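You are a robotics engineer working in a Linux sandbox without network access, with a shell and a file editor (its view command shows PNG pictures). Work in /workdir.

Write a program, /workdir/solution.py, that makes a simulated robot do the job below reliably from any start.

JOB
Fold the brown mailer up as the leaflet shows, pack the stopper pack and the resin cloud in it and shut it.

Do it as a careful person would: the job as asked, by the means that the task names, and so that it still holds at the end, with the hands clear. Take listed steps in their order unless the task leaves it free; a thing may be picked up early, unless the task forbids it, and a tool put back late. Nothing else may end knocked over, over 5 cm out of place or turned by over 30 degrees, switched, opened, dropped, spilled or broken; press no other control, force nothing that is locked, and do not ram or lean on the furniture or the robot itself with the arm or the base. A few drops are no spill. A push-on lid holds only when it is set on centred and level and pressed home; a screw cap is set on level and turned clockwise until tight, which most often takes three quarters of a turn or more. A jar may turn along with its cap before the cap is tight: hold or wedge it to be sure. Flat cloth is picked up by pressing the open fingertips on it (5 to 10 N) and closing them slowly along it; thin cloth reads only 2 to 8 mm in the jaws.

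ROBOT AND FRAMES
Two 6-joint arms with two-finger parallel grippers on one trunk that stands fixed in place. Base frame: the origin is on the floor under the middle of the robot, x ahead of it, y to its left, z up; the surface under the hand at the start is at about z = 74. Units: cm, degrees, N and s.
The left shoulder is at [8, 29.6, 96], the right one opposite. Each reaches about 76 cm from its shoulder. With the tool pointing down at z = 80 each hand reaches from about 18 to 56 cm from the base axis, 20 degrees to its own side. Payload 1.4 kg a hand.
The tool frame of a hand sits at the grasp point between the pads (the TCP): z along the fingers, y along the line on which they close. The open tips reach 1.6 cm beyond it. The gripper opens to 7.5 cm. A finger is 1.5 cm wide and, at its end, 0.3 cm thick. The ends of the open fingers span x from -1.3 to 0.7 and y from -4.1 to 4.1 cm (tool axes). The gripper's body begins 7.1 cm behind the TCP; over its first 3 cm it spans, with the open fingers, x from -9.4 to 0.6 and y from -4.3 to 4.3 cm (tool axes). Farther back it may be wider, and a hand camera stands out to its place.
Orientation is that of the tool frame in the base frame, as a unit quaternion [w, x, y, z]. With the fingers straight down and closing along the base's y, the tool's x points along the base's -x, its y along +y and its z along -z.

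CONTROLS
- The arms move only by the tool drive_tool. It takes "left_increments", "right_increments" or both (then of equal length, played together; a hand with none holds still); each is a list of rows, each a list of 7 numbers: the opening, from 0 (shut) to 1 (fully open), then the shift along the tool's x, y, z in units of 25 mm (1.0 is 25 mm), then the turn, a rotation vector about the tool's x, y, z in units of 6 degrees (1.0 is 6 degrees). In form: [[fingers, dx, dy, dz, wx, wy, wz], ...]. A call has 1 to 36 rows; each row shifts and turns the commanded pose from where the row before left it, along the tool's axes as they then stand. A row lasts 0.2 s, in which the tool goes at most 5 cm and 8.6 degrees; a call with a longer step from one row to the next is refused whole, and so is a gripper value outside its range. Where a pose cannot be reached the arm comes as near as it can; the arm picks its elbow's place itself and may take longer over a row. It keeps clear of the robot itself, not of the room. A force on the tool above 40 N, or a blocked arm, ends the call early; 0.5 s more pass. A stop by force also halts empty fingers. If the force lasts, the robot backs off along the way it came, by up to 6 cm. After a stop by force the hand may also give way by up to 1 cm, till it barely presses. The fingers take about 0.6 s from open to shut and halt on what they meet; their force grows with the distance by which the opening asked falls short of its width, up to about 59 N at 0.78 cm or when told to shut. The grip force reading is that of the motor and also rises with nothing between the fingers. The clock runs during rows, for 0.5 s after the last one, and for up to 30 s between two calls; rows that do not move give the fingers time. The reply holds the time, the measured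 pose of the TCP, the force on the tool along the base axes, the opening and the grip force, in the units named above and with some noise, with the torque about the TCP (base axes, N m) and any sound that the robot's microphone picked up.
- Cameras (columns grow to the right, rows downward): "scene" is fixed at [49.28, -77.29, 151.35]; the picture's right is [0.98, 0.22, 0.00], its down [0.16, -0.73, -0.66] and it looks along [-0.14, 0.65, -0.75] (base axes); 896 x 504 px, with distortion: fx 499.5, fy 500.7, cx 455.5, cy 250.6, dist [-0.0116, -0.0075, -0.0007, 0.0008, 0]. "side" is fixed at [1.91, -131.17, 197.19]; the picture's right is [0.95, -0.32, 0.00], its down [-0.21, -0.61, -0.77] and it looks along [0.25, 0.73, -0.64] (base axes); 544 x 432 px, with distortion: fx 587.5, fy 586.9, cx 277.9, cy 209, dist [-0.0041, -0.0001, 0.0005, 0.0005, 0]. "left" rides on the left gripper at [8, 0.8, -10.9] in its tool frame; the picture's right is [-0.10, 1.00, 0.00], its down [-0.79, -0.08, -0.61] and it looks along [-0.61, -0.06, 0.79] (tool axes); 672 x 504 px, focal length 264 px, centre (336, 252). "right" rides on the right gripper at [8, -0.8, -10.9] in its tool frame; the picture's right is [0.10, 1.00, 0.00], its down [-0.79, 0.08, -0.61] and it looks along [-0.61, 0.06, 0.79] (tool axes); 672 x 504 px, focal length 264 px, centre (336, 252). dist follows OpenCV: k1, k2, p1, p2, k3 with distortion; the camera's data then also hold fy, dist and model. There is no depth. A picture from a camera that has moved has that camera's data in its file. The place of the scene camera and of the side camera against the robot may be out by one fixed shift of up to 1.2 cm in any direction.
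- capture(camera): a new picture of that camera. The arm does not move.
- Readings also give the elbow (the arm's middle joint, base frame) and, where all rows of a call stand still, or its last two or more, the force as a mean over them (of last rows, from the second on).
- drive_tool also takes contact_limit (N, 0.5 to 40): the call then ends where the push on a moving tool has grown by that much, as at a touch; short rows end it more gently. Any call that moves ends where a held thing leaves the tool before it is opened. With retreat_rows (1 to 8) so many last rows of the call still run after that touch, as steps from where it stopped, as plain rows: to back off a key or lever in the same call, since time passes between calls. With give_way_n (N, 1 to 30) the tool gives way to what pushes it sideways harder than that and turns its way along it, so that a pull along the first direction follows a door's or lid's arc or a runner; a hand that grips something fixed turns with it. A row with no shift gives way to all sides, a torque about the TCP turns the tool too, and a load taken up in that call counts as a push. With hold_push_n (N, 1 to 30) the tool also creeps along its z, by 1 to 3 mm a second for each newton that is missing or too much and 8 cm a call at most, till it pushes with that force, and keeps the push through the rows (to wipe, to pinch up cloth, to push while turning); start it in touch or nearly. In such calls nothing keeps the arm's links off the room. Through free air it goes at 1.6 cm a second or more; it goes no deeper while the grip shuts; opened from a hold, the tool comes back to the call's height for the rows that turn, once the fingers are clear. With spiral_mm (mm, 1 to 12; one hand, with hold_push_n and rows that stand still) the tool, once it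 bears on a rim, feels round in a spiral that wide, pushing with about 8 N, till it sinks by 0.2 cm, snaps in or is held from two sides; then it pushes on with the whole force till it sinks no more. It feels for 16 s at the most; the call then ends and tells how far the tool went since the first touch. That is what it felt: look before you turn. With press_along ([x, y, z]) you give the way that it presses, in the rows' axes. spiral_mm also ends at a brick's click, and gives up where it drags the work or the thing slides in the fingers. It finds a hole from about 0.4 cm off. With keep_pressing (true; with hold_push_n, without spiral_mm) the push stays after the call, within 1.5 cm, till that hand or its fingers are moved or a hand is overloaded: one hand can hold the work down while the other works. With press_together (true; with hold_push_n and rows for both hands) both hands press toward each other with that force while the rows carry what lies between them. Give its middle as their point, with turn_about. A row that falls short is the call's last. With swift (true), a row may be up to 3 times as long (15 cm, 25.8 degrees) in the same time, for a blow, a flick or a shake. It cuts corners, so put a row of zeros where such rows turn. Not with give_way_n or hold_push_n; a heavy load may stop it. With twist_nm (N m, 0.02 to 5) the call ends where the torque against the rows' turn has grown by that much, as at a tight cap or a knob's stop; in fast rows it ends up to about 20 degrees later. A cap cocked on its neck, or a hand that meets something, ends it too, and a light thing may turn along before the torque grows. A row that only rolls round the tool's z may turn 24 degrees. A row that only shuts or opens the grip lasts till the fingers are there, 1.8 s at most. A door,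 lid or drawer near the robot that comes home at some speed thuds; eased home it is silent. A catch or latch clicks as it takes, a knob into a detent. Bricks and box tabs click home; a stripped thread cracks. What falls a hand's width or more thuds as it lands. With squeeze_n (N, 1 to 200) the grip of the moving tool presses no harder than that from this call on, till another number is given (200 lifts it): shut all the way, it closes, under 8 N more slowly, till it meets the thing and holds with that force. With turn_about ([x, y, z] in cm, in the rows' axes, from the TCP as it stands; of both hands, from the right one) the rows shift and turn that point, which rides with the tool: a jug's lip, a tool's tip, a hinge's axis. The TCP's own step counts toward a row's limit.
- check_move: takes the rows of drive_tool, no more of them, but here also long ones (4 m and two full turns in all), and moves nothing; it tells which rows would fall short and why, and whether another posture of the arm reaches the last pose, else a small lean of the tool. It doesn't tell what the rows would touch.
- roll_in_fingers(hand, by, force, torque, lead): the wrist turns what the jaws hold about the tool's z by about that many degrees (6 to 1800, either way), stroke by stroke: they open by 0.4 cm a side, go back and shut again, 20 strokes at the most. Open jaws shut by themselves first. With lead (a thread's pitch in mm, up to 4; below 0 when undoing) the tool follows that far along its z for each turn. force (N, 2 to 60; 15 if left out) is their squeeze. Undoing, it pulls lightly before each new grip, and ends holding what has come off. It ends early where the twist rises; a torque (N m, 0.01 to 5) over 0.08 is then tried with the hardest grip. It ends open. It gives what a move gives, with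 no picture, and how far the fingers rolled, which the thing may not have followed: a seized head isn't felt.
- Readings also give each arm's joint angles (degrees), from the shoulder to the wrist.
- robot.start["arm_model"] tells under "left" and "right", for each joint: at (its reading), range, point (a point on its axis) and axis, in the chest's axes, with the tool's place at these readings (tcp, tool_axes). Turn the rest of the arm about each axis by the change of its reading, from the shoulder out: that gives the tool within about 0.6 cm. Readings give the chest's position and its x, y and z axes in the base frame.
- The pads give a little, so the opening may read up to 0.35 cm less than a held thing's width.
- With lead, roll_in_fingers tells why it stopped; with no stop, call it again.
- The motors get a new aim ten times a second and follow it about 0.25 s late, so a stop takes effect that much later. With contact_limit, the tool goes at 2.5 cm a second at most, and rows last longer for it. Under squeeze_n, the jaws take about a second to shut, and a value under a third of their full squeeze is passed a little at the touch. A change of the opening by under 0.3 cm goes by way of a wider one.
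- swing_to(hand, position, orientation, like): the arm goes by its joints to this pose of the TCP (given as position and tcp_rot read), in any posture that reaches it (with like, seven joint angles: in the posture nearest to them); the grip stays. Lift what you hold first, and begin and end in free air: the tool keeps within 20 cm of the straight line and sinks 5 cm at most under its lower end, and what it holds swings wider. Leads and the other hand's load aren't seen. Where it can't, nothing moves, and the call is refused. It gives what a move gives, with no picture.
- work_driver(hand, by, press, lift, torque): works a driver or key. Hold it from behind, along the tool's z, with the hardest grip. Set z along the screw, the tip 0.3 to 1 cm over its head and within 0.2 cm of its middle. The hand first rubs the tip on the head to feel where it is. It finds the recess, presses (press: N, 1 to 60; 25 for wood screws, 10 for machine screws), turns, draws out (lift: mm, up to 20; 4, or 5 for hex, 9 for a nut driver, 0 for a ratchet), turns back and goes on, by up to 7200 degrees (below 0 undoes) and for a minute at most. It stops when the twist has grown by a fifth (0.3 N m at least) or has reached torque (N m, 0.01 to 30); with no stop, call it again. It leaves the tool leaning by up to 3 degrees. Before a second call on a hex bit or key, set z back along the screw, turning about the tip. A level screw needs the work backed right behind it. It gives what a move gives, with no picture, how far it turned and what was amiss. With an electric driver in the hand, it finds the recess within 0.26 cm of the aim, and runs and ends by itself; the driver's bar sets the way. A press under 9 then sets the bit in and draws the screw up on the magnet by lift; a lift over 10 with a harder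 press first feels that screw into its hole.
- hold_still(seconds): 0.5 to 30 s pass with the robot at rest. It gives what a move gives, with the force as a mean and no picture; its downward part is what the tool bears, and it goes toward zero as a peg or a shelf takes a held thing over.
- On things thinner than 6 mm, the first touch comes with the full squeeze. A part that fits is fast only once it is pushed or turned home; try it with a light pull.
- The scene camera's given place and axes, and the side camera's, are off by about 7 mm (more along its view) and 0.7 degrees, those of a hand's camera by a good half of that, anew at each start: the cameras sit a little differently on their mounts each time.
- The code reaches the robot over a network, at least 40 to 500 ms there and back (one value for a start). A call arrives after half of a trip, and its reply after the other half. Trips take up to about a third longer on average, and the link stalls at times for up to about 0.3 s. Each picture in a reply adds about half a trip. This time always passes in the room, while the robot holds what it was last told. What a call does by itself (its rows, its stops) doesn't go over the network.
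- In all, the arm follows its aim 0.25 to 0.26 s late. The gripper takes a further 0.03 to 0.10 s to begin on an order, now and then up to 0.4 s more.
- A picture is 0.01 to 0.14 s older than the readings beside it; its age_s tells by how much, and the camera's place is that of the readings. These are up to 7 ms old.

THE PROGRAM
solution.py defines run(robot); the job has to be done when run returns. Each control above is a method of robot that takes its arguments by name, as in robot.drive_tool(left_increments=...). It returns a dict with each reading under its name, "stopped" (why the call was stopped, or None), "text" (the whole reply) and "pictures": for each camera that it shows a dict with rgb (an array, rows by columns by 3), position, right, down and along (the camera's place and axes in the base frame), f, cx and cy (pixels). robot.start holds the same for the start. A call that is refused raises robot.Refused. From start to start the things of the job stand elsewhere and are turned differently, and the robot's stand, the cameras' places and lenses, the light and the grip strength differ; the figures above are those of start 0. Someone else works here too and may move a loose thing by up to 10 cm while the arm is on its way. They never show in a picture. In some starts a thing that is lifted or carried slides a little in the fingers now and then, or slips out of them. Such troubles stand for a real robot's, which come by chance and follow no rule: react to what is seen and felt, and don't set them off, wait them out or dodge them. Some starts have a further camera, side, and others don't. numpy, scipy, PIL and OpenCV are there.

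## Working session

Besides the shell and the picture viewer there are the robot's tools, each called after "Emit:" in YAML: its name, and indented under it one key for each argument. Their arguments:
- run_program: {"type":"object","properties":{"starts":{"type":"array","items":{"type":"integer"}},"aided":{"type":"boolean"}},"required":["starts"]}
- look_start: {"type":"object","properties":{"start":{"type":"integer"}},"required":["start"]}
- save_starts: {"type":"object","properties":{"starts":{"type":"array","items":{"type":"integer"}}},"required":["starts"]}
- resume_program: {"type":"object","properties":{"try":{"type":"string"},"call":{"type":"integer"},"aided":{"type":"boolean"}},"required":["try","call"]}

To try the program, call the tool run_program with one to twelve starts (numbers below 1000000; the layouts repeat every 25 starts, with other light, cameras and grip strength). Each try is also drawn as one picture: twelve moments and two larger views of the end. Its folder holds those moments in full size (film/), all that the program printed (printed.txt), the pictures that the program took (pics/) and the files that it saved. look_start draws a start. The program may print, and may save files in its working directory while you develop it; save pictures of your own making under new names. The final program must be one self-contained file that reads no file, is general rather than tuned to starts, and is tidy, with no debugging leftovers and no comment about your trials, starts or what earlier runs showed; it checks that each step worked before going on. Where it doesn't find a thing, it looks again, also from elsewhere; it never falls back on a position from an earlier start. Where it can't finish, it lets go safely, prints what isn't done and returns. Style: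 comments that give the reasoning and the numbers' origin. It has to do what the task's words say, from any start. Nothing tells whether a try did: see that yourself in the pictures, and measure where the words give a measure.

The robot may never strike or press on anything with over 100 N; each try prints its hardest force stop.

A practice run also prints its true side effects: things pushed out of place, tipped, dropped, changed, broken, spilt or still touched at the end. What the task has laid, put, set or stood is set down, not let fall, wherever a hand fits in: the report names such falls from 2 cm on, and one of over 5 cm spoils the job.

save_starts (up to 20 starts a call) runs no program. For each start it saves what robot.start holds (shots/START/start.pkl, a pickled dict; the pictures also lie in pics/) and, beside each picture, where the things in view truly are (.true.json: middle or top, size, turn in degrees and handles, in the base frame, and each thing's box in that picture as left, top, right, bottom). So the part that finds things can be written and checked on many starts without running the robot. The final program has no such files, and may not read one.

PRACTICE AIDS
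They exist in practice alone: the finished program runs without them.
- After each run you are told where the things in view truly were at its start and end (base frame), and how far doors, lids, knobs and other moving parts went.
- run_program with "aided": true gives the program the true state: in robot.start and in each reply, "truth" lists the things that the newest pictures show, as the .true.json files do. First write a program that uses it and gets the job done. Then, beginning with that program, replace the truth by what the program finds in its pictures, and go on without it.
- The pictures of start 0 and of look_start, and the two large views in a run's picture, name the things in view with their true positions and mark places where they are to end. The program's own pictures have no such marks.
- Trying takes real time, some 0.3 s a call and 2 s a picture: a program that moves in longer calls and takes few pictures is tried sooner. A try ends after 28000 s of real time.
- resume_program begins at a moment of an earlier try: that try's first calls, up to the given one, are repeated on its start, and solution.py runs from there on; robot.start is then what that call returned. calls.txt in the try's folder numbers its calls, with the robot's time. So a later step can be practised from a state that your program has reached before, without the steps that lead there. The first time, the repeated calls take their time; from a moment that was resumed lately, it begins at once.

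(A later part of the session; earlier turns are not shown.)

```bash
cd /workdir && cat src/g_fold.py
```

```text
SIDE = {"left": -1, "right": 1}
OTHER = {"left": "right", "right": "left"}
LETTER = {"left": "L", "right": "R"}
CORNER = vec(0.5, 0, 1.6)  # the corner of the tips that is lowest when the tool leans over its camera


def turned(name, angles):
    return panel_poses(angles)[name]


def inward(turn, tilt, roll=0):
    """The right tool tilted toward the box, its tail turned and its camera rolled toward the front."""
    return facing(lean(180 - turn, tilt), lean(-turn, 90)) @ rz(roll)


class Folder:
    """The folds. Each is laid out for the right hand in the box frame and mirrored for the left."""

    def __init__(self, rig):
        self.rig, self.est = rig, rig.est

    def put(self, hand, T, force=None, point=TIP):
        """Base-frame pose for a right-handed pose in the box frame, pushing with a force if given."""
        s = SIDE[hand]
        B = self.est.box() @ np.diag((s, 1, 1, 1))
        T = B @ T @ np.diag((1, s, 1, 1))
        return T if force is None else pushing(hand, T, B[:3, :3] @ force, vec(*point) * (1, s, 1))

    def room(self, hand, T):
        T = self.est.read_pose(hand, T)
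        return min(joints_for(hand, T)[1], 4 * self_clearance({hand: T}))

    def fingertip(self, hand, p, press=0):
        """A pose, as upright as the reach allows, with the shut tips at p (base frame)."""
        way = atan2d(*(p - ARM_BASE[hand])[1::-1])
        for tilt in range(10, 51, 2):
            T = tip_at(p, facing(lean(way, tilt), lean(way + 180, 90)), CORNER)
            if self.room(hand, T) > 15:
                break
        return pushing(hand, T, -press * UP, CORNER)

    def slide(self, goal):
        rig = self.rig
        for _ in range(6):
            B = self.est.box()
            turn = rotvec(goal[:3, :3] @ B[:3, :3].T)[2]
            shift = goal[:3, 3] - B[:3, 3]
            if abs(turn) < 4 and np.linalg.norm(shift) < 1.8:
                return
            turn = np.clip(turn, -50, 50)

            def at(h, s, z=0.2, press=0):
                arm = rz((s - 0.5) * turn + 15) @ vec(0, -9.3 * SIDE[h], 0)
                return self.fingertip(h, B[:3, 3] + s * shift + arm + z * UP, press)

            rig.move({h: [(at(h, 0, 6), 0), at(h, 0, 1.2)] for h in HANDS}, 4)
            rig.move({h: [at(h, 0), at(h, 0, press=9)] for h in HANDS}, 0.4)
            rig.move({h: [at(h, s, press=9) for s in np.linspace(0, 1, 7)] for h in HANDS}, 1.2)
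            rig.move({h: [at(h, 1, 2), (at(h, 1, 10), FULL_GAP)] for h in HANDS}, 2)
            self.est.assume_box(pose(goal[:3, 3], rz(turn) @ B[:3, :3]), 1.2, 6)
            for h in HANDS:
                rig.look(h)
            tell()

    def prise(self, hand, wall, u, width, squeeze=16, press=14, hold=None):
        """Lift the front or back wall off the table."""
        rig, way, a0 = self.rig, PANELS[wall][2][1], max(self.est.angles()[wall], 0)
        R = facing(-UP, (1, 0, 0))
        gap = min(FULL_GAP, width * cosd(a0) + 1.4)
        inner = 5.15 + width * cosd(a0) + 0.5 - gap

        def at(a, gap, z=0.25, press=0, both=False, out=0):
            point = TIP + (0, way * gap / 2, 0)
            G.pt[hand] = point * (1, SIDE[hand], 1)  # DEBUG
            T = tip_at((u + out, way * inner, z - 0.3 * sind(max(a, 0))), rx(way * a) @ R, point)
            return self.put(hand, T, (0, 0, -press), TIP if both else point)

        level = -3.5
        by = max(a for a in range(20, 56, 2) if self.room(hand, at(a, gap - 0.6, press=20)) > 3)
        rig.move({hand: (at(level, gap, 6), gap)}, 4, squeeze_n=200)
        rig.look(hand)
        rig.move({hand: at(level, gap, 1.2 + width * sind(a0))})
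        rig.look(hand)
        rig.move({hand: [at(level, gap), at(level, gap, press=press, both=True)]}, 0.3)
        rig.move({hand: [(at(level, gap - 0.5, press=press, both=True), 5.0)]}, settle=5, squeeze_n=squeeze)
        rig.picture(hand); tell((by, rig.reply[hand + "_grip_force"]))
        if hold:
            hold()
        rig.move({hand: [at(a, gap - 0.6, press=21) for a in np.linspace(0, by, 8)]}, 2, 8, squeeze_n=8)
        rig.picture(hand); tell(rig.reply[hand + "_grip_force"])
        rig.reply = rig.robot.hold_still(seconds=5)
        rig.picture(hand); tell(rig.reply[hand + "_grip_force"])
        a = 0.56 * (by - 10)
        rig.move({hand: [at(a, gap - 0.6, press=15), (at(a, gap - 0.2, press=15), gap - 0.2), None, None,
                         at(a, gap - 0.2, 0.6), at(a, gap - 0.2, 2, out=3)]}, 0.6, 4)
        self.est.assume(wall, a, 6); self.est.assume_box(self.est.box(), .4, 2)
        self.est.assume(wall + "_ear" + LETTER[hand], 5 * (way > 0), 5); self.est.assume("lid", -2, 2)
        rig.move({hand: self.put(hand, tip_at((u + 3, 6 * way, 8), facing(lean(170, 15), (1, 0, 0))))}, squeeze_n=200)
        rig.look(hand, tries=[{wall: b} for b in np.arange(2, a + 8, 7)]); tell()
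        G.pt = {}  # DEBUG

    def press_floor(self, hand, u, v, R, force=22):
        T = tip_at((u, v, 0.2), R, CORNER)
        G.pt[hand] = CORNER  # DEBUG
        self.rig.move({hand: [(self.put(hand, pose(8 * UP) @ T), 0), self.put(hand, pose(1.2 * UP) @ T)]}, 4)
        self.rig.move({hand: [self.put(hand, T), self.put(hand, T, -force * UP, CORNER)]}, 0.4)

    def back_wall(self, hand):
        rig, holder, ear = self.rig, OTHER[hand], "back_ear" + LETTER[hand]

        def at(a, out=0):
            bent = np.interp(a, (30, 60, 90, 138), (27, 8, 0, -11))
            T = tip_at((10.9 + out, 8.8 + 0.4 * out, 0.15), facing((-cosd(33), -sind(33), 0), (0, -1, 0)))
            return self.put(hand, turned("back_earR", {"back": a, "back_earR": bent}) @ T)

        a0 = self.est.angles()["back"]
        rig.move({hand: [(at(a0, 5), 4.5), at(a0, 4)]})
        rig.look(hand); tell()
        rig.move({hand: at(a0)}, 0.7)
        rig.picture(hand); tell()
        rig.move({hand: (None, 0)}, squeeze_n=200)
        rig.picture(hand); tell()
        for a in (95, 120, max(a for a in range(120, 142) if self.room(hand, at(a)) > 2)):
            rig.move({hand: [at(b) for b in np.linspace(a0, a, 5)]}, 1, 5); a0 = a
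            rig.picture("scene"); tell()
        rig.robot.hold_still(seconds=18)
        rig.move({hand: [at(b) for b in np.linspace(135, 80, 6)]}, 1)
        rig.move({hand: [(None, 3), at(80, 5)]}, 1.5)
        self.est.assume("back", 80, 5)
        rig.picture("scene"); tell()

    def wall_grip(self, a=90, tilt=20, back=0, gap=0):
        T = tip_at((4.3, -5.15 + gap / 2, 4.3 + back), facing(lean(180, tilt), (1, 0, 0)))
        return turned("front", {"front": a - 90}) @ T

    def hold_side(self, hand):
        self.press_floor(hand, 19, -3, facing(lean(150, 30), (1, 0, 0)), 12)

    def front_wall(self, hand):
        rig, holder = self.rig, OTHER[hand]

        def scoop(a, gap, back=0, under=0):
            def edge(a):
                return 6.25 * vec(0, -cosd(a), sind(a))
            T = pose(edge(a) - edge(45) + (0, -under, 0)) @ self.wall_grip(45, 20, back, gap - 0.3)
            return self.put(hand, T), gap

        rig.move({hand: [(self.put(hand, tip_at((9, -11, 6), rx(25) @ facing(lean(180, 20), (1, 0, 0)))), 3)]}, 4)
        self.est.assume_box(self.est.box(), .4, 2); rig.look(hand); tell()
        a0 = self.est.angles()["front"]
        rig.move({hand: [scoop(a0, 3, 3, 0.5), scoop(a0, 3, 0, 0.5)]}, 1)
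        rig.picture(hand); tell()
        rig.move({hand: [scoop(a0, 1.4), scoop(45, 0.4), (None, 0)]}, 0.5)
        rig.picture(hand); tell()
        rig.move({holder: pose(3 * UP) @ rig.where(holder)})
        rig.move({hand: [self.put(hand, self.wall_grip(a)) for a in np.linspace(45, 90, 5)]}, 1)
        rig.picture("scene"); tell()
        self.carry(hand, pose((42, 14, 74), rz(-55)))
        rig.move({hand: [self.put(hand, self.wall_grip(a)) for a in np.linspace(90, 143, 7)]}, 1, 5)
        rig.picture("scene"); tell()
        rig.robot.hold_still(seconds=18)
        rig.move({hand: [self.put(hand, self.wall_grip(a)) for a in np.linspace(143, 90, 7)]}, 1)
        self.carry(hand, pose((43, 11, 74), rz(-64)))
        self.hold_side(holder)
        rig.move({hand: [self.put(hand, self.wall_grip(84)), (None, 3), self.put(hand, self.wall_grip(84, back=6))]}, 1.5)
        self.est.assume("front", 84, 4)
        rig.move({hand: self.put(hand, tip_at((17, 2, 10), facing(lean(180, 35), (1, 0, 0))))})
        rig.look(hand); tell()

    def take_front(self, hand):
        rig = self.rig
        a = self.est.angles()["front"]
        rig.move({hand: (self.put(hand, pose((2, 0, 0)) @ self.wall_grip(a, 40, 5)), 3.5)}, 4)
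        rig.look(hand); tell()
        a = self.est.angles()["front"]
        rig.move({hand: [self.put(hand, self.wall_grip(a, 40)), (None, 0), self.put(hand, self.wall_grip(90, 40))]}, 1)
        self.est.assume("front", 90, 3)

    def leave_front(self, hand):
        path = [self.wall_grip(88, 40, 5), pose((12, -2, 0)) @ self.wall_grip(88, 45, 8)]
        self.rig.move({hand: [(None, 3)] + [self.put(hand, T) for T in path]}, 1.5)

    def carry(self, hand, goal):
        B = self.est.box()
        T = inv(B) @ self.rig.aim(hand)
        self.rig.move({hand: [between(B, goal, s) @ T for s in np.linspace(0, 1, 5)]}, 2, 5)
        self.est.assume_box(goal, 0.5, 3)

    def push_flap(self, hand, name, path, end=155, hold=4):
        """Fold a flap with the shut fingertips; path gives the tool's pose for each angle of the flap."""
        rig, own = self.rig, name + LETTER[hand]

        def at(a, back=0):
            return self.put(hand, path(a) @ pose(-back * UP))

        a0 = self.est.angles()[own] - 28
        rig.move({hand: [(self.put(hand, pose((4.5, 0, 2)) @ path(a0)), 0), at(a0)]}, 3)
        for A in ((a0, 30), (30, 90), (90, end)):
            rig.move({hand: [at(a) for a in np.linspace(*A, 5)]}, 0.7)
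            rig.picture(hand); tell()
        rig.robot.hold_still(seconds=hold)
        rig.move({hand: [at(a) for a in np.linspace(end, 65, 5)] + [at(65, 5)]}, 1.2)
        self.est.assume(own, 0.6 * (end - 15), 8)
        rig.picture("scene"); rig.picture(hand); tell()

    def front_ear(self, hand):
        def path(a):
            return tip_at(apply(turned("front_earR", {"front": 90, "front_earR": a}), (11.8, -8.0, -0.45)), inward(0, 43))

        self.push_flap(hand, "front_ear", path)

    def back_ear(self, hand):
        def path(a):
            p = apply(turned("back_earR", {"back": 85, "back_earR": a}), (11.9, 6.3, -0.45))
            p[2] = np.interp(a, (30, 80, 150), (1.6, 1.4, 0.75))
            return tip_at(p, inward(np.interp(a, (0, 150), (20, 38)), 56, 90))

        self.push_flap(hand, "back_ear", path, 147)

    def wing(self, hand):
        rig = self.rig

        def at(a, gap, out=0):
            give = np.interp(a, (90, 110, 140, 178), (0, 0.4, 1.3, 2.4))
            p = apply(turned("wingR", {"back": 87, "wingR": a}), (11.0, 15.9, 0)) + (0, give, 0)
            point = TIP + (0, -max(gap, BOARD) / 2, out)
            G.pt[hand] = point * (1, SIDE[hand], 1)  # DEBUG
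            return self.put(hand, tip_at(p, rx(-3) @ inward(min(a, 80), 60), point)), gap

        a0 = self.est.angles()["wing" + LETTER[hand]]
        rig.move({hand: [(at(a0, 0, 6)[0], 5), at(a0, 0)[0]]}, 2)
        rig.picture(hand); tell()
        rig.move({hand: [(None, 0)] + [at(a, 0) for a in np.linspace(a0, 80, 9)]}, 1, 6)
        rig.picture(hand); tell()
        for A in ([at(85, 0.8), at(92, 1.5), at(100, 2.2), at(110, 2.6)], [at(a, 2.6) for a in np.linspace(110, 178, 6)]):
            rig.move({hand: A}, 0.5, 5)
            rig.picture(hand); tell()
        rig.move({hand: [at(a, 2.6) for a in np.linspace(178, 80, 6)] + [at(80, 2.6, 5)]}, 1.2)
        rig.picture(hand); tell()
        G.pt = {}  # DEBUG

    def pinch_wing(self, hand):
        def at(u, v, gap):
            point = TIP + (0, gap / 2, 0)
            G.pt[hand] = point * (1, SIDE[hand], 1)  # DEBUG
            return self.put(hand, tip_at((u, v, 13), rx(-2) @ inward(0, 58), point)), gap

        for path, step in (([at(14, 2.7, 6)], 3), ([at(7, 2.5, 5.5), at(5, 2.8, 5)], 0.8), ([at(4.2, 3.8, 3.3), at(4.4, 5.0, 0.6), None], 0.5),
                           ([at(5, 3, 5), at(8, 2.3, 6), at(14, 2.3, 6)], 1.2)):
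            self.rig.move({hand: path}, step)
            self.rig.picture(hand); tell()
        G.pt = {}  # DEBUG

    def tuck(self, hand):
        rig = self.rig

        def at(a, gap, press=0):
            p = apply(turned("tuck", {"back": 88, "lid": 2, "tuck": a}), (0, 24.8, 0))
            point = TIP + (0, -max(gap, BOARD) / 2, 0)
            G.pt[hand] = point * (1, SIDE[hand], 1)  # DEBUG
            wrist = np.interp(a, (3, 80, 130), (3, 80, 65))
            return self.put(hand, tip_at(p, rx(wrist) @ inward(0, 42), point), -press * UP), gap

        rig.move({hand: [(pose(4.5 * UP) @ at(-10, 0)[0], 7), at(-10, 0)[0]]}, 2)
        rig.picture(hand); tell()
        rig.move({hand: [at(0, 0), None] + [at(a, 0, 9) for a in np.linspace(0, 80, 9)]}, 1, 5)
        rig.picture(hand); tell()
        for A in ([at(85, 0.8, 10), at(92, 1.5, 10), at(100, 2.5, 10), at(110, 3.2, 10)], [at(a, 3.2, 10) for a in (118, 125)]):
            rig.move({hand: A}, 0.5, 5)
            rig.picture(hand); tell()
        rig.robot.hold_still(seconds=3)
        rig.move({hand: [at(a, 3.2) for a in (110, 90, 70, 55)] + [at(55, 3.2)[0] @ pose(-4 * UP)]}, 1.2)
        rig.picture(hand); tell()
        G.pt = {}  # DEBUG

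    def crease_lid(self, hand, hold=16):
        rig = self.rig

        def at(lid, tuck, wrist, press=0, more=0, lift=0):
            fold = {"back": 89, "lid": lid, "tuck": tuck}
            corner = apply(turned("lid", fold), (0, 21.43, 0))
            p = apply(turned("tuck", fold), (0, 25.0, 0))
            R = rx(wrist) @ inward(0, 45)
            gap = max((p - corner) @ R[:, 1], BOARD) + more
            point = TIP + (0, gap / 2, 0)
            G.pt[hand] = point * (1, SIDE[hand], 1)  # DEBUG
            return self.put(hand, tip_at(p + lift * UP, R, point), -press * UP), gap * (tuck < 180)

        for path in ([at(0, 50, 3, 0, 4.5, 3)], [at(0, t, 3, 5, m) for t, m in ((60, 4), (75, 3.5), (90, 3), (105, 2.5), (118, 1.5), (128, 0.5))], [at(3, t, 3, 4) for t in (140, 155, 170, 180)] + [None],
                     [at(a, 180, a, 5) for a in np.linspace(3, 66, 8)], None, [at(a, 180, a, 2) for a in np.linspace(66, 36, 5)],
                     [at(36, t, np.interp(t, (100, 180), (10, 36)), 0, m) for t, m in ((165, .2), (150, .5), (130, 1), (110, 1.5), (95, 2))] + [at(36, 95, 10, 0, 2, 5)]):
            if path is None:
                rig.robot.hold_still(seconds=hold)
                continue
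            rig.move({hand: path}, 0.7, 5)
            rig.picture(hand); tell()
        G.pt = {}  # DEBUG

    def shut(self, hand):
        rig = self.rig

        def at(lid, press=0, lift=0):
            p = apply(turned("lid", {"back": 89, "lid": lid}), (0, 21.55, 0))
            tilt = np.interp(lid, (60, 90), (62, 40))
            return self.put(hand, tip_at(p + lift * UP + 1.8 * lean(90, max(lid, 62)), inward(90, tilt), CORNER), -press * UP), 0

        for path in ([at(40, lift=4), at(40, lift=1)], [at(a, 2) for a in (40, 48, 55)], [at(62, 2), at(68, 2)], [at(80, 2), at(88, 2)], [at(91, 6)], [at(91, 16)], [at(80), at(30, lift=2)]):
            rig.move({hand: path}, 0.6, 4)
            rig.picture(hand); tell()

    def side_grip(self, z=3.2, v=-1.5, tilt=28, roll=0):
        return tip_at((8.5, v, z), ry(roll) @ facing(lean(90, tilt), (0, -1, 0)))

    def take_side(self, hand, **k):
        self.rig.move({hand: (self.put(hand, self.side_grip(9, **k)), 3.5)}, 4)
        self.rig.move({hand: [self.put(hand, self.side_grip(**k)), (None, 0)]}, 1.5)

    def side_wall(self, hand):
        rig, holder = self.rig, OTHER[hand]
        upright = facing(lean(90, 28), (0, -1, 0))
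        foot = vec(8.84, -1, 0.15)

        def way(a):
            return vec(cosd(a), 0, sind(a))

        def at(total, tilt=45, gap=None, shift=(0, 0, 0)):
            """The inner fingertip lies on the inner wall, 1.6 cm from its end."""
            outer, top = min(total, 90), min(total, np.interp(total, (230, 260), (180, 165)))
            end = foot + 6.3 * way(outer) + 0.67 * way(top) + 6.2 * way(total)
            p = end - 1.6 * way(max(total, 45)) + 0.15 * way(max(total, 45) - 90) + shift
            if gap is None:
                gap = min((9.05 - p[0]) / cosd(tilt), FULL_GAP)
            point = TIP + (0, -gap / 2 * np.sign(upright[0, 1]), 0)
            G.pt[hand] = point * (1, SIDE[hand], 1)  # DEBUG
            return self.put(hand, tip_at(p, ry(tilt) @ upright, point)), gap

        grip = rig.aim(holder)
        pivot = self.est.box() @ pose((-8.84 * SIDE[hand], 0, 0))
        rig.move({hand: [at(8, 45, 0, (-2, -1, 7)), at(9, 45, 0, (4.5, 0, 1.5))]}, 3)
        rig.move({holder: pivot @ pose(R=ry(-7 * SIDE[hand])) @ inv(pivot) @ grip}, 1, 3)
        rig.move({hand: [at(9, 45, 0, (3, 0, 0)), at(9, 45, 0, (-0.3, 0, 0))]}, 0.7)
        rig.picture(hand); tell()
        rig.move({hand: at(16, 45, 0), holder: grip}, 0.5, 3)
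        for path in ([at(a, 45, 0) for a in (25, 35, 45)], [at(55, 45, 0), at(67, 45, 3), at(78, 45, 6), at(90, 45, FULL_GAP)],
                     [at(a, 45, FULL_GAP) for a in (110, 130, 150)], [at(170, 40), at(190, 25)], [at(205, 13), at(225, 4)],
                     [at(240, 0), at(255, 0)]):
            rig.move({hand: path}, 0.8)
            rig.picture(hand); tell()
        G.pt = {}  # DEBUG

    def latch(self, hand, use_hook=False):
        rig, holder = self.rig, OTHER[hand]

        def hook(a, out=0):
            p = apply(turned("wingR", {"back": a}), (10.8 + out, 15.0, -0.45))
            return self.put(holder, tip_at(p, inward(15, 58, 90)))

        def pinch(z, roll):
            return self.put(hand, self.side_grip(z, -1.0, roll=roll))

        rig.move({hand: [(pinch(2.4, 0), 1.3)]}, 0.5); tell()
        if use_hook: rig.move({holder: [(None, 3), self.put(holder, pose((7, 0, 4)) @ self.wall_grip(90, 43)), (hook(58, 5), 0), hook(58)]}, 2.5); tell()
        if use_hook: rig.move({holder: [hook(a) for a in (70, 80, 90)]}, 0.7); rig.picture("scene"); tell()
        rig.move({hand: [pinch(2.0, -3), (None, 0)]}, 0.5, settle=4, squeeze_n=22)
        rig.picture(hand); tell()
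        for z in (1.4, 0.9, 0.4):
            rig.move({hand: pinch(z, -5)}, 0.3); tell()
            if "click" in rig.reply["text"]:
                break
        else:
            raise Failed("no click")
        if use_hook: rig.move({holder: [hook(75), hook(70, 5)]})
        rig.move({hand: [pinch(1.6, 0), (None, 3), pinch(9, 0)]}, 1.5, squeeze_n=200)
        rig.picture("scene"); rig.picture(hand); tell()
```

```bash
cd /workdir && cat exp/dbg.py && cat exp/e1.py exp/e2.py exp/e3.py && cat mk last lg dry sm show mont && cat dev.py && ls sim
```

```text
# ---- development only
import builtins, pickle, time, copy, os
np.set_printoptions(precision=2,suppress=True,linewidth=200)
class G: dry=False; strict=True; n=0; T={}; seen=set(); log=None; verbose=True; rig=None; pt={}; touch={}
def log(*a):
    if G.log is None: G.log=open('log.txt','w')
    builtins.print(*a,file=G.log,flush=True)
NAMES={'front wall':'front','back wall':'back','lid':'lid','tuck flap':'tuck'}
for _s,_S in (('left','L'),('right','R')):
    for _a,_b in (('front ear','front_ear'),('back ear','back_ear'),('lid wing','wing'),('outer wall','outer'),('wall top','top'),('inner wall','inner')): NAMES[_s+' '+_a]=_b+_S
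def _upd(r):
    G.seen=set()
    for t in r.get('truth',[]):
        n=t['name'].replace('brown mailer ',''); n=NAMES.get(n,n); G.T[n]=t; G.seen.add(n)
class Spy:
    def __init__(s,robot): s._r=robot; s.start=robot.start; s.Refused=robot.Refused; _upd(robot.start)
    def __getattr__(s,name):
        def f(**k):
            r=getattr(s._r,name)(**k); G.n+=1; _upd(r)
            if name=='capture': cv2.imwrite(f"p{G.n:03d}_{k['camera']}.jpg",r['pictures'][k['camera']]['rgb'][:,:,::-1])
            return r
        return f
def true_box():
    m=G.T['brown mailer']; return pose([*m['centre'][:2],74],rz(m['yaw']))
def tell(label='',force=0):
    if G.dry and G.verbose and not force: return
    if 'brown mailer' not in G.T: return log('   ',label)
    m=G.T['brown mailer']
    log('    TRUE',label,m['centre'],m['yaw'],m.get('tilt'),' '.join(f"{n}{'=' if n in G.seen else '?'}{t['now']:.0f}" for n,t in sorted(G.T.items()) if 'now' in t and abs(t['now'])>2.9))
def trace_fit(est,name,view,now,y,m,e):
    cam=nudged(now,y); ang={n:a+d for (n,a),d in zip(est.angles().items(),y[6:])}
    im=np.ascontiguousarray(view.pic.rgb[:,:,::-1])
    for uv in view.visible_edges(cam,ang)[2]: cv2.circle(im,tuple((uv*16).astype(int).tolist()),10,(0,255,0),-1,cv2.LINE_AA,4)
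    cv2.imwrite(f'f{G.n:03d}_{name}.jpg',im)
    if G.verbose or m<.7*e: log(G.n,'fit',name,int(m),int(e),y[:6],' '.join(f'{n}={a:.0f}' for n,a in sorted(ang.items()) if abs(a)>.9))
def trace_plan(rig,rows):
    for h,r in rows.items():
        q,m=min((joints_for(h,T) for T,_ in r),key=lambda a:a[1])
        if m<0: log('!! unreachable',G.n+1,h,round(m,1),q.round())
    n=len(r); c=min(self_clearance({h:rows[h][i][0] if h in rows else rig.command[h] for h in HANDS}) for i in sorted({*range(0,n,3),n-1}))
    if c<1.5: log('!! close',G.n+1,round(c,1))
def trace_move(rig,rows):
    B=rig.est.box()
    with open('moves.pkl','ab') as f: pickle.dump((G.n,dict(rig.command),{k:v for k,v in rig.reply.items() if k not in('pictures','truth')}),f)
    if G.verbose:
        for h in rows:
            pt=G.pt.get(h,TIP); a=apply(inv(B)@rig.where(h),pt)
            log(G.n,h[0],a,'e',a-apply(inv(B)@rig.aim(h),pt),'F',np.round(rig.force(h)@B[:3,:3]).astype(int),'g',rig.reply[h+'_finger_gap'])
        if G.dry: tell(' '.join(f'{k}={v:.0f}' for k,v in G.touch.items()),1)
    for l in rig.reply['text'].split('\n'):
        if not l.startswith(('clock','left_','right_','chest','left joints','right joints','stops so','hardest press')): log(G.n,'  >>',l[:250])
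    if G.strict and 'left the tool' not in rig.reply['text'] and (rig.reply['stopped'] or 'out of reach' in rig.reply['text']): raise SystemExit
def checkpoint(obj,name):
    """save state so that resume_program can go on from this call"""
    rig=getattr(obj,'rig',obj); r=rig.robot; rig.robot=None
    d=dict(rig.__dict__); d['est']=dict(rig.est.__dict__); d.pop('reply'); rig.robot=r
    o={k:v for k,v in obj.__dict__.items() if k not in('rig','est')} if obj is not rig else {}
    pickle.dump((d,o,G.n,G.T),open(f'ck_{name}.pkl','wb')); log('CHECKPOINT',name,'call',G.n,'clock',rig.reply['clock'])
def restore(obj,blob):
    if blob is None: return getattr(obj,'rig',obj).look('scene')
    rig=getattr(obj,'rig',obj); d,o,G.n,T=pickle.loads(blob); d.pop('robot'); rig.est.__dict__.update(d.pop('est')); rig.__dict__.update(d); obj.__dict__.update(o); G.T={**T,**G.T}
DOWN=np.diag([-1.,1,-1])
PARK={'left':pose([24,27,97],ry(-10)@DOWN),'right':pose([24,-30,97],ry(-10)@DOWN)}
def quick_calib(rig,n=5):
    """aided: calibrate on the flat blank"""
    v=G.verbose; G.verbose=False
    rig.est.assume_box(true_box(),1,2); rig.move(PARK,4,8); rig.look('scene'); rig.look('side')
    B=rig.est.box()
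    for h in HANDS:
        s=-1 if h=='left' else 1
        for p,t,y,r in (((6,0,14),25,0,0),((10,-6,8),10,15,70),((4,6,8),35,-20,-60),((14,0,8),15,-10,-30),((0,0,7),40,10,30))[:n]:
            p=apply(B,(s*p[0],p[1],p[2])); d=p-ARM_BASE[h]
            rig.move({h:tip_at(p,rz(atan2d(d[1],d[0]))@ry(-t)@rx(s*y)@rz(s*r)@DOWN)},4,8); rig.look(h)
        rig.move({h:PARK[h]},4,8)
    G.verbose=v; log('box',rig.est.x[rig.est.at['box']],[len(s) for s in rig.shifts.values()]); tell()
def sync(j,s=2):
    for n in CREASES:
        if n in G.T and 'now' in G.T[n]: j.est.assume(n,G.T[n]['now'],s)
def need(n,lo,hi=999):
    if not lo<=G.T[n]['now']<=hi and not (G.dry and not hasattr(G,'O')): log('NEED',n); raise SystemExit
def run(robot):
    rig=Rig(Spy(robot)); j=Folder(rig); restore(j,BLOB)
    j.shut('right')
def run(robot):
    rig=Rig(Spy(robot)); j=Folder(rig); restore(j,BLOB)
    rig.look('left'); j.crease_lid('right'); rig.look('left'); j.shut('right')
def run(robot):
    rig=Rig(Spy(robot)); restore(rig,BLOB); h='left'; G.verbose=False
    d=unit((34,-25,0)); s=np.cross(UP,d)
    def low(T,gap):
        P=np.vstack(gripper_pieces(gap)+[block((6.8,10),(-2.2,2.2),(-13.4,-10.2))]); z=apply(T,P)[:,2]; return z.min(),P[z.argmin()]
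    def R(kind,t):
        z=-UP*cosd(t)-s*sind(t)
        return facing(z,{'side':-d,'flip':-s,'cam':s,'diag':-d+s/cosd(t),'fdiag':-d-s/cosd(t)}[kind])
    for kind,t,gap in (('side',0,0),('side',40,0),('side',60,0),('side',70,0),('side',78,0),('side',78,7.5),('side',70,7.5),('side',60,7.5),('fdiag',50,7.5),('flip',30,0),('flip',40,0),('flip',50,0),('side',0,0),('cam',40,0),('cam',55,0),('cam',65,0)):
        T=tip_at((40,2,74.3),R(kind,t)); z,P=low(T,gap); T=pose((74.3-z)*UP)@T
        rig.move({h:[(pose(4*UP)@T,gap),pose(.6*UP)@T]},3)
        for k in range(8):
            rig.move({h:pose((-.2-.5*k)*UP)@T},.3); e=rig.where(h)[2,3]-rig.aim(h)[2,3]
            if (e>.3 and rig.force(h)[2]>9) or G.dry: break
        W=rig.where(h); log(kind,t,gap,'model low',round(low(W,gap)[0]-74.3,2),P,'tip',round(apply(W,TIP)[2]-74.3,2),'down',-W[2,:3],'F',rig.force(h)[2])
        rig.move({h:pose(5*UP)@T})
#!/bin/bash
# mk exp.py [checkpoint.pkl]
cd /workdir; cat src/*.py exp/dbg.py > solution.py
if [ -n "$2" ]; then python3 -c "print('BLOB='+repr(open('$2','rb').read()))" >> solution.py; else echo BLOB=None >> solution.py; fi
cat $1 >> solution.py; python3 -m py_compile solution.py
#!/bin/bash
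ls -d /workdir/runs/* | tail -${1:-1} | head -1
#!/usr/bin/env python3
# compact log of the last run; creases only where they changed
import sys,re,glob
f=(sys.argv[1] if len(sys.argv)>1 else sorted(glob.glob('/workdir/runs/*'))[-1])+'/log.txt'; old={}; out=''
for l in open(f):
    l=re.sub(r' +',' ',re.sub(r'\[ +','[',l.strip())).replace('_ear','E'); l=re.sub(r'(fit \w+ \d+ \d+) \[.*?\]',r'\1',l)
    if l.startswith('TRUE'):
        def keep(m):
            k,v=m[1],int(m[3])
            if abs(v-old.get(k,0))<2: return ''
            old[k]=v; return m[0]
        out+=' |'+re.sub(r' (\w+)([=?])(-?\d+)',keep,l[4:])
    else: out+='\n'+l[:200]
print("\n".join(l if len(l)<200 else l.replace(" | ","\n  ") for l in out.split("\n")))
#!/usr/bin/env python3
# kinematic dry run of solution.py: prints reach / clearance warnings only
import os,sys,pickle,numpy as np
os.chdir('/workdir/v'); ns={}; exec(compile(open('/workdir/solution.py').read(),'solution.py','exec'),ns); globals().update(ns)
class Fake:
    Refused=RuntimeError
    def __init__(s):
        d=pickle.loads(BLOB)[0]; s.T=dict(d['command']); s.g=dict(d['gap']); s.t=0; s.start=s.reply()
    def reply(s):
        r={'stopped':None,'text':os.environ.get('TXT','clock click'),'clock':s.t}
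        for h in HANDS:
            x,y,z,w=Rotation.from_matrix(s.T[h][:3,:3]).as_quat()
            r.update({h+'_position':s.T[h][:3,3].copy(),h+'_tcp_rot':[w,x,y,z],h+'_force':[0,0,0],h+'_wrist_torque':[0,0,0],h+'_finger_gap':s.g[h],h+'_grip_force':0})
        return r
    def drive_tool(s,**k):
        for h in HANDS:
            for row in k.get(h+'_increments',[]):
                row=np.array(row); s.g[h]=row[0]*7.5; s.T[h]=s.T[h]@pose(row[1:4]*2.5,from_rotvec(row[4:]*6))
        s.t+=.5+.2*max(len(k.get(h+'_increments',[])) for h in HANDS)
        return s.reply()
    def hold_still(s,seconds): return s.reply()
    def swing_to(s,hand,position,orientation):
        s.T[hand]=tool_pose({hand+'_position':position,hand+'_tcp_rot':orientation},hand); return s.reply()
Rig.look=lambda *a,**k:True; Rig.picture=lambda *a,**k:None
ns['log']=lambda *a: print(*a) if (str(a[0]).startswith('!!') or len(sys.argv)>1) else None
G.dry=True
f=Fake(); run(f); print('dry ok',round(f.t),'s',G.n,'calls')
#!/usr/bin/env python3
# compact local sim: contacts (merged per finger; HIDE=regex hides) and changed creases only
import sys,re,os,subprocess
p=subprocess.run(['./sim']+sys.argv[1:],capture_output=True,text=True); old={}; box=''
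for l in (p.stdout+p.stderr[-900:]).split('\n'):
    if re.match(r'\d+ [lr] ',l):
        n=l.split()[0]
        if os.environ.get('V'): print(re.sub(' +',' ',l))
        continue
    if 'TRUE' not in l: print(l); continue
    a,b=l.split('TRUE')[1].rsplit('[',1); c={}
    for k,w,v in re.findall(r'(\S+?)\d?:(\w+)=(\d+)',a):
        k=k+':'+w
        if not re.search(os.environ.get('HIDE',r'f[-+]:front$'),k): c[k]=max(c.get(k,0),int(v))
    s=''
    for k,v in re.findall(r'(\w+)[=?](-?\d+)',b):
        if abs(int(v)-old.get(k,0))>2: s+=f' {k}={v}' if box else ''; old[k]=int(v)
    b=' '.join(b.replace(',','').replace(']','').split()[:5])
    if c or s: print(n,*(f'{k}={v}' for k,v in c.items()),'|',b if b!=box else '',s.replace('_ear','E'))
    box=b
#!/usr/bin/env python3
# show az,el[,scale,u,v,z] call[.share] ... : frames of the local model
import sys,pickle,numpy as np,cv2
from scipy.spatial import ConvexHull
geo,fr,O=pickle.load(open('/workdir/v/frames.pkl','rb'))
ims=[];W,H=330,260
hull={i:ConvexHull(V).simplices for i,_,V in geo}
c,s=np.cos(np.radians(O['yaw'])),np.sin(np.radians(O['yaw'])); RB=np.array([[c,-s,0],[s,c,0],[0,0,1]])
for a in sys.argv[1:]:
    if ',' in a:
        p=list(map(float,a.split(','))); az,el,k,*ctr=p+[0,0,8,0,0,8][len(p):]; az,el=np.radians([az,el])
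        d=np.array([np.cos(el)*np.cos(az),np.cos(el)*np.sin(az),-np.sin(el)]); r=np.array([np.sin(az),-np.cos(az),0]); C=np.array([r,np.cross(d,r),d]); continue
    n=int(float(a)); F=[x for x in fr if x[0]==n]; _,xp,xm=F[int((float(a)-n)*len(F)) if '.' in a else -1]
    im=np.full((H,W,3),235,np.uint8); Z=np.full((H,W),1e9); ID=np.zeros((H,W),np.uint8); yy,xx=np.mgrid[:H,:W]
    for i,name,V in geo:
        P=(((V@xm[i].reshape(3,3).T+xp[i])-(O['x'],O['y'],74))@RB-ctr)@C.T*k+(W/2,H/2,0)
        col=np.array({'L':(200,120,90),'R':(90,170,90)}.get(name[0],(170,60,130) if name in('pack','cloud') else (70,130,230) if 'ear' in name or 'wing' in name else (120,170,210)))
        for t in hull[i]:
            T=P[t]; nn=np.cross(T[1]-T[0],T[2]-T[0]); nn/=np.linalg.norm(nn)+1e-12
            if abs(nn[2])<.03: continue
            m=np.zeros((H,W),np.uint8); cv2.fillConvexPoly(m,(T[:,:2]*16).astype(np.int32),1,8,4); m=m>0
            z=np.clip(T[0,2]-(nn[0]*(xx[m]-T[0,0])+nn[1]*(yy[m]-T[0,1]))/nn[2],T[:,2].min(),T[:,2].max()); b=z<Z[m]; m[m]=b; Z[m]=z[b]; ID[m]=i+1
            im[m]=col*(.5+.5*abs(nn@(.3,.5,.81)))
    im[(ID!=np.roll(ID,1,0))|(ID!=np.roll(ID,1,1))]//=2
    cv2.putText(im,a,(4,14),0,.45,(0,0,0)); im[:,0]=im[0]=0; ims.append(im)
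n=min(len(ims),3); ims+=[ims[0]*0]*(-len(ims)%n)
cv2.imwrite('/workdir/v/a.png',np.vstack([np.hstack(ims[i:i+n]) for i in range(0,len(ims),n)]))
#!/usr/bin/env python3
# mont out cols width files...
import sys,cv2,numpy as np,os
out,cols,w=sys.argv[1],int(sys.argv[2]),int(sys.argv[3])
ims=[]
for f in sys.argv[4:]:
    i=cv2.imread(f)
    if os.environ.get('CROP') and i.shape[1]>700:
        x0,y0,x1,y1=map(int,os.environ['CROP'].split(','));i=i[y0:y1,x0:x1]
    g=float(os.environ.get('G',0.8)); i=(255*(i/255.)**g).astype(np.uint8)
    i=cv2.resize(i,(w,int(i.shape[0]*w/i.shape[1])),interpolation=cv2.INTER_AREA if w<i.shape[1] else cv2.INTER_CUBIC); cv2.putText(i,os.path.basename(f)[:-4],(5,18),0,.55,(0,255,255),1); ims.append(i)
rows=[]
for k in range(0,len(ims),cols):
    r=ims[k:k+cols];h=max(i.shape[0] for i in r)
    r=[np.pad(i,((0,h-i.shape[0]),(0,0),(0,0))) for i in r]+[np.zeros((h,w,3),np.uint8)]*(cols-len(r)); rows.append(np.hstack(r))
cv2.imwrite(out,np.vstack(rows))
import glob,pickle,sys,json,time
for f in sorted(glob.glob('/workdir/src/*.py')): exec(compile(open(f).read(),f,'exec'))
np.set_printoptions(precision=2,suppress=True,linewidth=200)
def load(f): return pickle.load(open(f,'rb'))
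def draw(view,cam,angles,label='',scale=1):
    im=(255*(view.pic.rgb[:,:,::-1]/255)**.8).astype(np.uint8)
    im=cv2.resize(im,None,fx=scale,fy=scale,interpolation=cv2.INTER_CUBIC)
    for uv in view.visible_edges(cam,angles)[2]: cv2.circle(im,tuple((((uv+.5)*scale-.5)*16).astype(int).tolist()),14,(0,255,0),-1,cv2.LINE_AA,4)
    cv2.putText(im,label,(5,18),0,.55,(0,255,255)); return im
def grid(ims,cols,w=None,f='v/a.jpg'):
    if w: ims=[cv2.resize(i,(w,i.shape[0]*w//i.shape[1]),interpolation=cv2.INTER_AREA) for i in ims]
    h=max(i.shape[0] for i in ims); ims=[np.pad(i,((0,h-i.shape[0]),(0,0),(0,0))) for i in ims]
    ims+= [ims[0]*0]*(-len(ims)%cols)
    cv2.imwrite(f,np.vstack([np.hstack(ims[i:i+cols]) for i in range(0,len(ims),cols)]))
def moves(run):
    out=[]
    with open(run+'/moves.pkl','rb') as f:
        while True:
            try: out.append(pickle.load(f))
            except EOFError: return out
def lowest(h,T,gap=1):
    return min(min(min(a[2],b[2])-r for a,b,r in arm_capsules(h,T)),min(apply(T,P[P[:,2]<0])[:,2].min() for P in gripper_pieces(gap)))-74
def chk(h,T,gap=1):
    q,m=joints_for(h,T); return f"{m:4.0f}/{self_clearance({h:T}):3.0f}/{lowest(h,T,gap):4.1f}"
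MU=np.diag([-1.,1,1,1]); MY=np.diag([1.,-1,1,1])
def sd(h,T): return T if h=='right' else MU@T@MY
PL=[(40,0,-90),(44,0,-90),(48,0,-90),(44,7,-90),(46,14,-90),(44,16,-75),(42,20,-65),(44,0,-80),(44,0,-100)]
def table(label,Ts,gap=1,places=None):
    "Ts: right-hand poses in box frame; prints room/plate clearance per placement for both hands"
    s=''
    for h in HANDS:
        s+=' '+h[0]+':'
        lo=99
        for x,y,a in places or PL:
            B=pose((x,y,74),rz(a)); W=[B@sd(h,T) for T in Ts]
            s+=f" {min(joints_for(h,T)[1] for T in W):3.0f}/{min(9,min(self_clearance({h:T}) for T in W)):<2.0f}"; lo=min(lo,min(lowest(h,T,gap) for T in W))
    print(f'{label:14s}',s,f'low {lo:.1f}')
def fmap(jobs,yaws,xs=(38,42,46,50),ys=(-6,0,6,12,18)):
    "jobs: [(hand,[T..])]; prints least joint room (plate clearance x5) per placement"
    print('      '+' | '.join(f'yaw {a}'.ljust(4*len(ys)) for a in yaws)); print('  y   '+' | '.join(''.join(f'{y:4d}' for y in ys) for a in yaws))
    for x in xs:
        print(f'x {x}  '+' | '.join(''.join(f"{min(min(joints_for(h,W)[1],5*self_clearance({h:W})) for h,Ts in jobs for W in [pose((x,y,74),rz(a))@sd(h,T) for T in Ts]):4.0f}" for y in ys) for a in yaws))
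from scipy.spatial import ConvexHull
import functools,itertools
def _pp(n):
    ol=PANELS[n][3]; g=np.array([(x,y,.15) for x in np.arange(ol[:,0].min(),ol[:,0].max(),.9) for y in np.arange(ol[:,1].min(),ol[:,1].max(),.9)])
    return np.vstack([g[inside(ol,g)],EDGES[n][0],np.c_[ol,np.full(len(ol),.15)]])
PP={n:_pp(n) for n in PANELS}
@functools.lru_cache(None)
def hulls(gap):
    P=gripper_pieces(gap); P=[block((-9.4,.6),(-4.3,4.3),(-10,-7.1)),P[1],block((6.8,10),(-2.2,2.2),(-13.4,-10.2)),block((-1.5,7),(-.8,.8),(-12.6,-11))]+P[2:]
    names=['palm','motor','cam','rod']+[f'f{s}{i}' for s in '-+' for i in range(4)]
    return [(n,p,np.unique(ConvexHull(p).equations.round(5),axis=0)) for n,p in zip(names,P)]
def cloud(angles):
    ps=panel_poses(angles); return np.vstack([apply(ps[n],PP[n]) for n in PANELS]),np.concatenate([[n]*len(PP[n]) for n in PANELS])
def clear(T,gap,cl,work=(),B=None,hand='right'):
    "least clearance of the tool (box frame) to panels / table; fingers may touch panels in work"
    P,own=cl; Q=apply(inv(T),P); w=np.isin(own,work); best=(9,'')
    for n,V,E in hulls(gap):
        d=(Q@E[:,:3].T+E[:,3]).max(1)-.15
        if n[-1]=='0': continue
        if n[0]=='f': d=np.where(w,9,d)
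        i=d.argmin(); best=min(best,(d[i],n+':'+own[i]),(apply(T,V)[:,2].min(),n+':table'))
    if B is not None:
        W=apply(B,P)
        for k,(a,b,r) in enumerate(arm_capsules(hand,B@T)[2:5]):
            t=np.clip((W-a)@(b-a)/((b-a)@(b-a)),0,1); d=np.linalg.norm(W-a-t[:,None]*(b-a),axis=1)-r; i=d.argmin(); best=min(best,(d[i],f'arm{k}:'+own[i]))
    return round(best[0],1),best[1]
class G: pt={}
def tell(*a): pass
class Stub:
    "records waypoints only"
    def __init__(s,B,ang,T0={}):
        s.est=Estimate(); s.est.assume_box(B,.1,.1); s.robot=s; s.T=dict(T0); s.room=s.close=99; s.gap={h:0 for h in HANDS}
        for n,a in ang.items(): s.est.assume(n,a,1)
        s.reply={'text':'click','stopped':None,'clock':0,**{h+k:0.25 for h in HANDS for k in ('_grip_force','_finger_gap')}}
    def move(s,paths,*a,**k):
        paths={h:p if isinstance(p,list) else [p] for h,p in paths.items()}
        for i in range(max(map(len,paths.values()))):
            for h,p in paths.items():
                T=p[i] if i<len(p) else None; T=T[0] if isinstance(T,tuple) else T
                if T is not None: s.T[h]=T; s.room=min(s.room,joints_for(h,T)[1])
            s.close=min(s.close,self_clearance(s.T))
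        return True
    def aim(s,h): return s.T[h]
    where=aim
    def __getattr__(s,n): return lambda *a,**k:s.reply
def dmap(f,yaws,xs,ys,ang={}):
    print('      '+' | '.join(f'yaw {a}'.ljust(4*len(ys)) for a in yaws)); print('  y   '+' | '.join(''.join(f'{y:4d}' for y in ys) for a in yaws))
    def one(x,y,a):
        r=Stub(pose((x,y,74),rz(a)),ang); f(Folder(r)); return f'{r.room:4.0f}' if r.close>1.5 or r.room<0 else f' c{r.close:<2.0f}'
    for x in xs: print(f'x {x}  '+' | '.join(''.join(one(x,y,a) for y in ys) for a in yaws))
sim
```

```bash
cd /workdir && ls runs | tail -8 && ls runs/055_start15 runs/055_start15/pics && cat runs/055_start15/printed.txt | tail -30; wc -l sim/*
```

```text
048_start15
049_start15
050_start15
051_start15
052_start15
053_start15
054_start15
055_start15
runs/055_start15:
calls.txt
film
film.png
log.txt
moves.pkl
p412_right.jpg
p414_right.jpg
p416_right.jpg
p418_right.jpg
p420_right.jpg
p422_right.jpg
p424_right.jpg
pics
printed.txt
solution.py

runs/055_start15/pics:
472_left.json
472_left.png
475_right.json
475_right.png
477_right.json
477_right.png
479_right.json
479_right.png
481_right.json
481_right.png
483_right.json
483_right.png
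485_right.json
485_right.png
487_right.json
487_right.pngwc: 'sim/*': Not a directory
```

```bash
cd /workdir && ./lg runs/055_start15 && ./mont v/a.jpg 3 448 runs/055_start15/p41[2468]_right.jpg runs/055_start15/p420_right.jpg runs/055_start15/pics/472_left.png
```

```text
411 r [0.01 0.64 15.17] e [0.01 -0.2 0.18] F [-1 1 3] g 0.0
  [45.6, 2.3, 74.1] -88.0 0 back=91 backEL?90 backER?90 front=91 frontEL?90 frontER?90 innerL=101 innerR=96 lid=40 outerL=90 outerR=90 topL=78 topR=83 tuck=104 wingL=91 wingR=92
413 r [0.06 -1.26 12.12] e [0.01 -0.03 0.47] F [0 1 3] g 0.0 | [45.6, 2.3, 74.2] -88.0 0 lid=52
415 r [0.08 -1.53 11.36] e [0.02 0.75 1.51] F [5 -4 7] g 0.0 | [45.5, 2.3, 74.1] -88.0 0 lid=56
417 r [-0.19 -2.48 7.78] e [-0.27 0.43 0.72] F [3 -2 2] g 0.0 | [38.6, 2.0, 74.1] -82.0 0 front=83 lid=44 tuck=91
419 r [-0.18 -2.81 6.84] e [-0.44 0.64 0.87] F [0 -1 3] g 0.0 | [37.4, 1.7, 74.1] -80.0 0 lid=41
421 r [-0.4 -2.8 6.14] e [-1.09 1.96 1.81] F [0 1 10] g 0.0 | [37.2, 1.7, 74.1] -80.0 0
423 r [-0.05 2. 16.69] e [-0.05 -0.31 -0.26] F [-5 5 -1] g 0.0 | [36.3, 1.3, 74.1] -81.0 0
```

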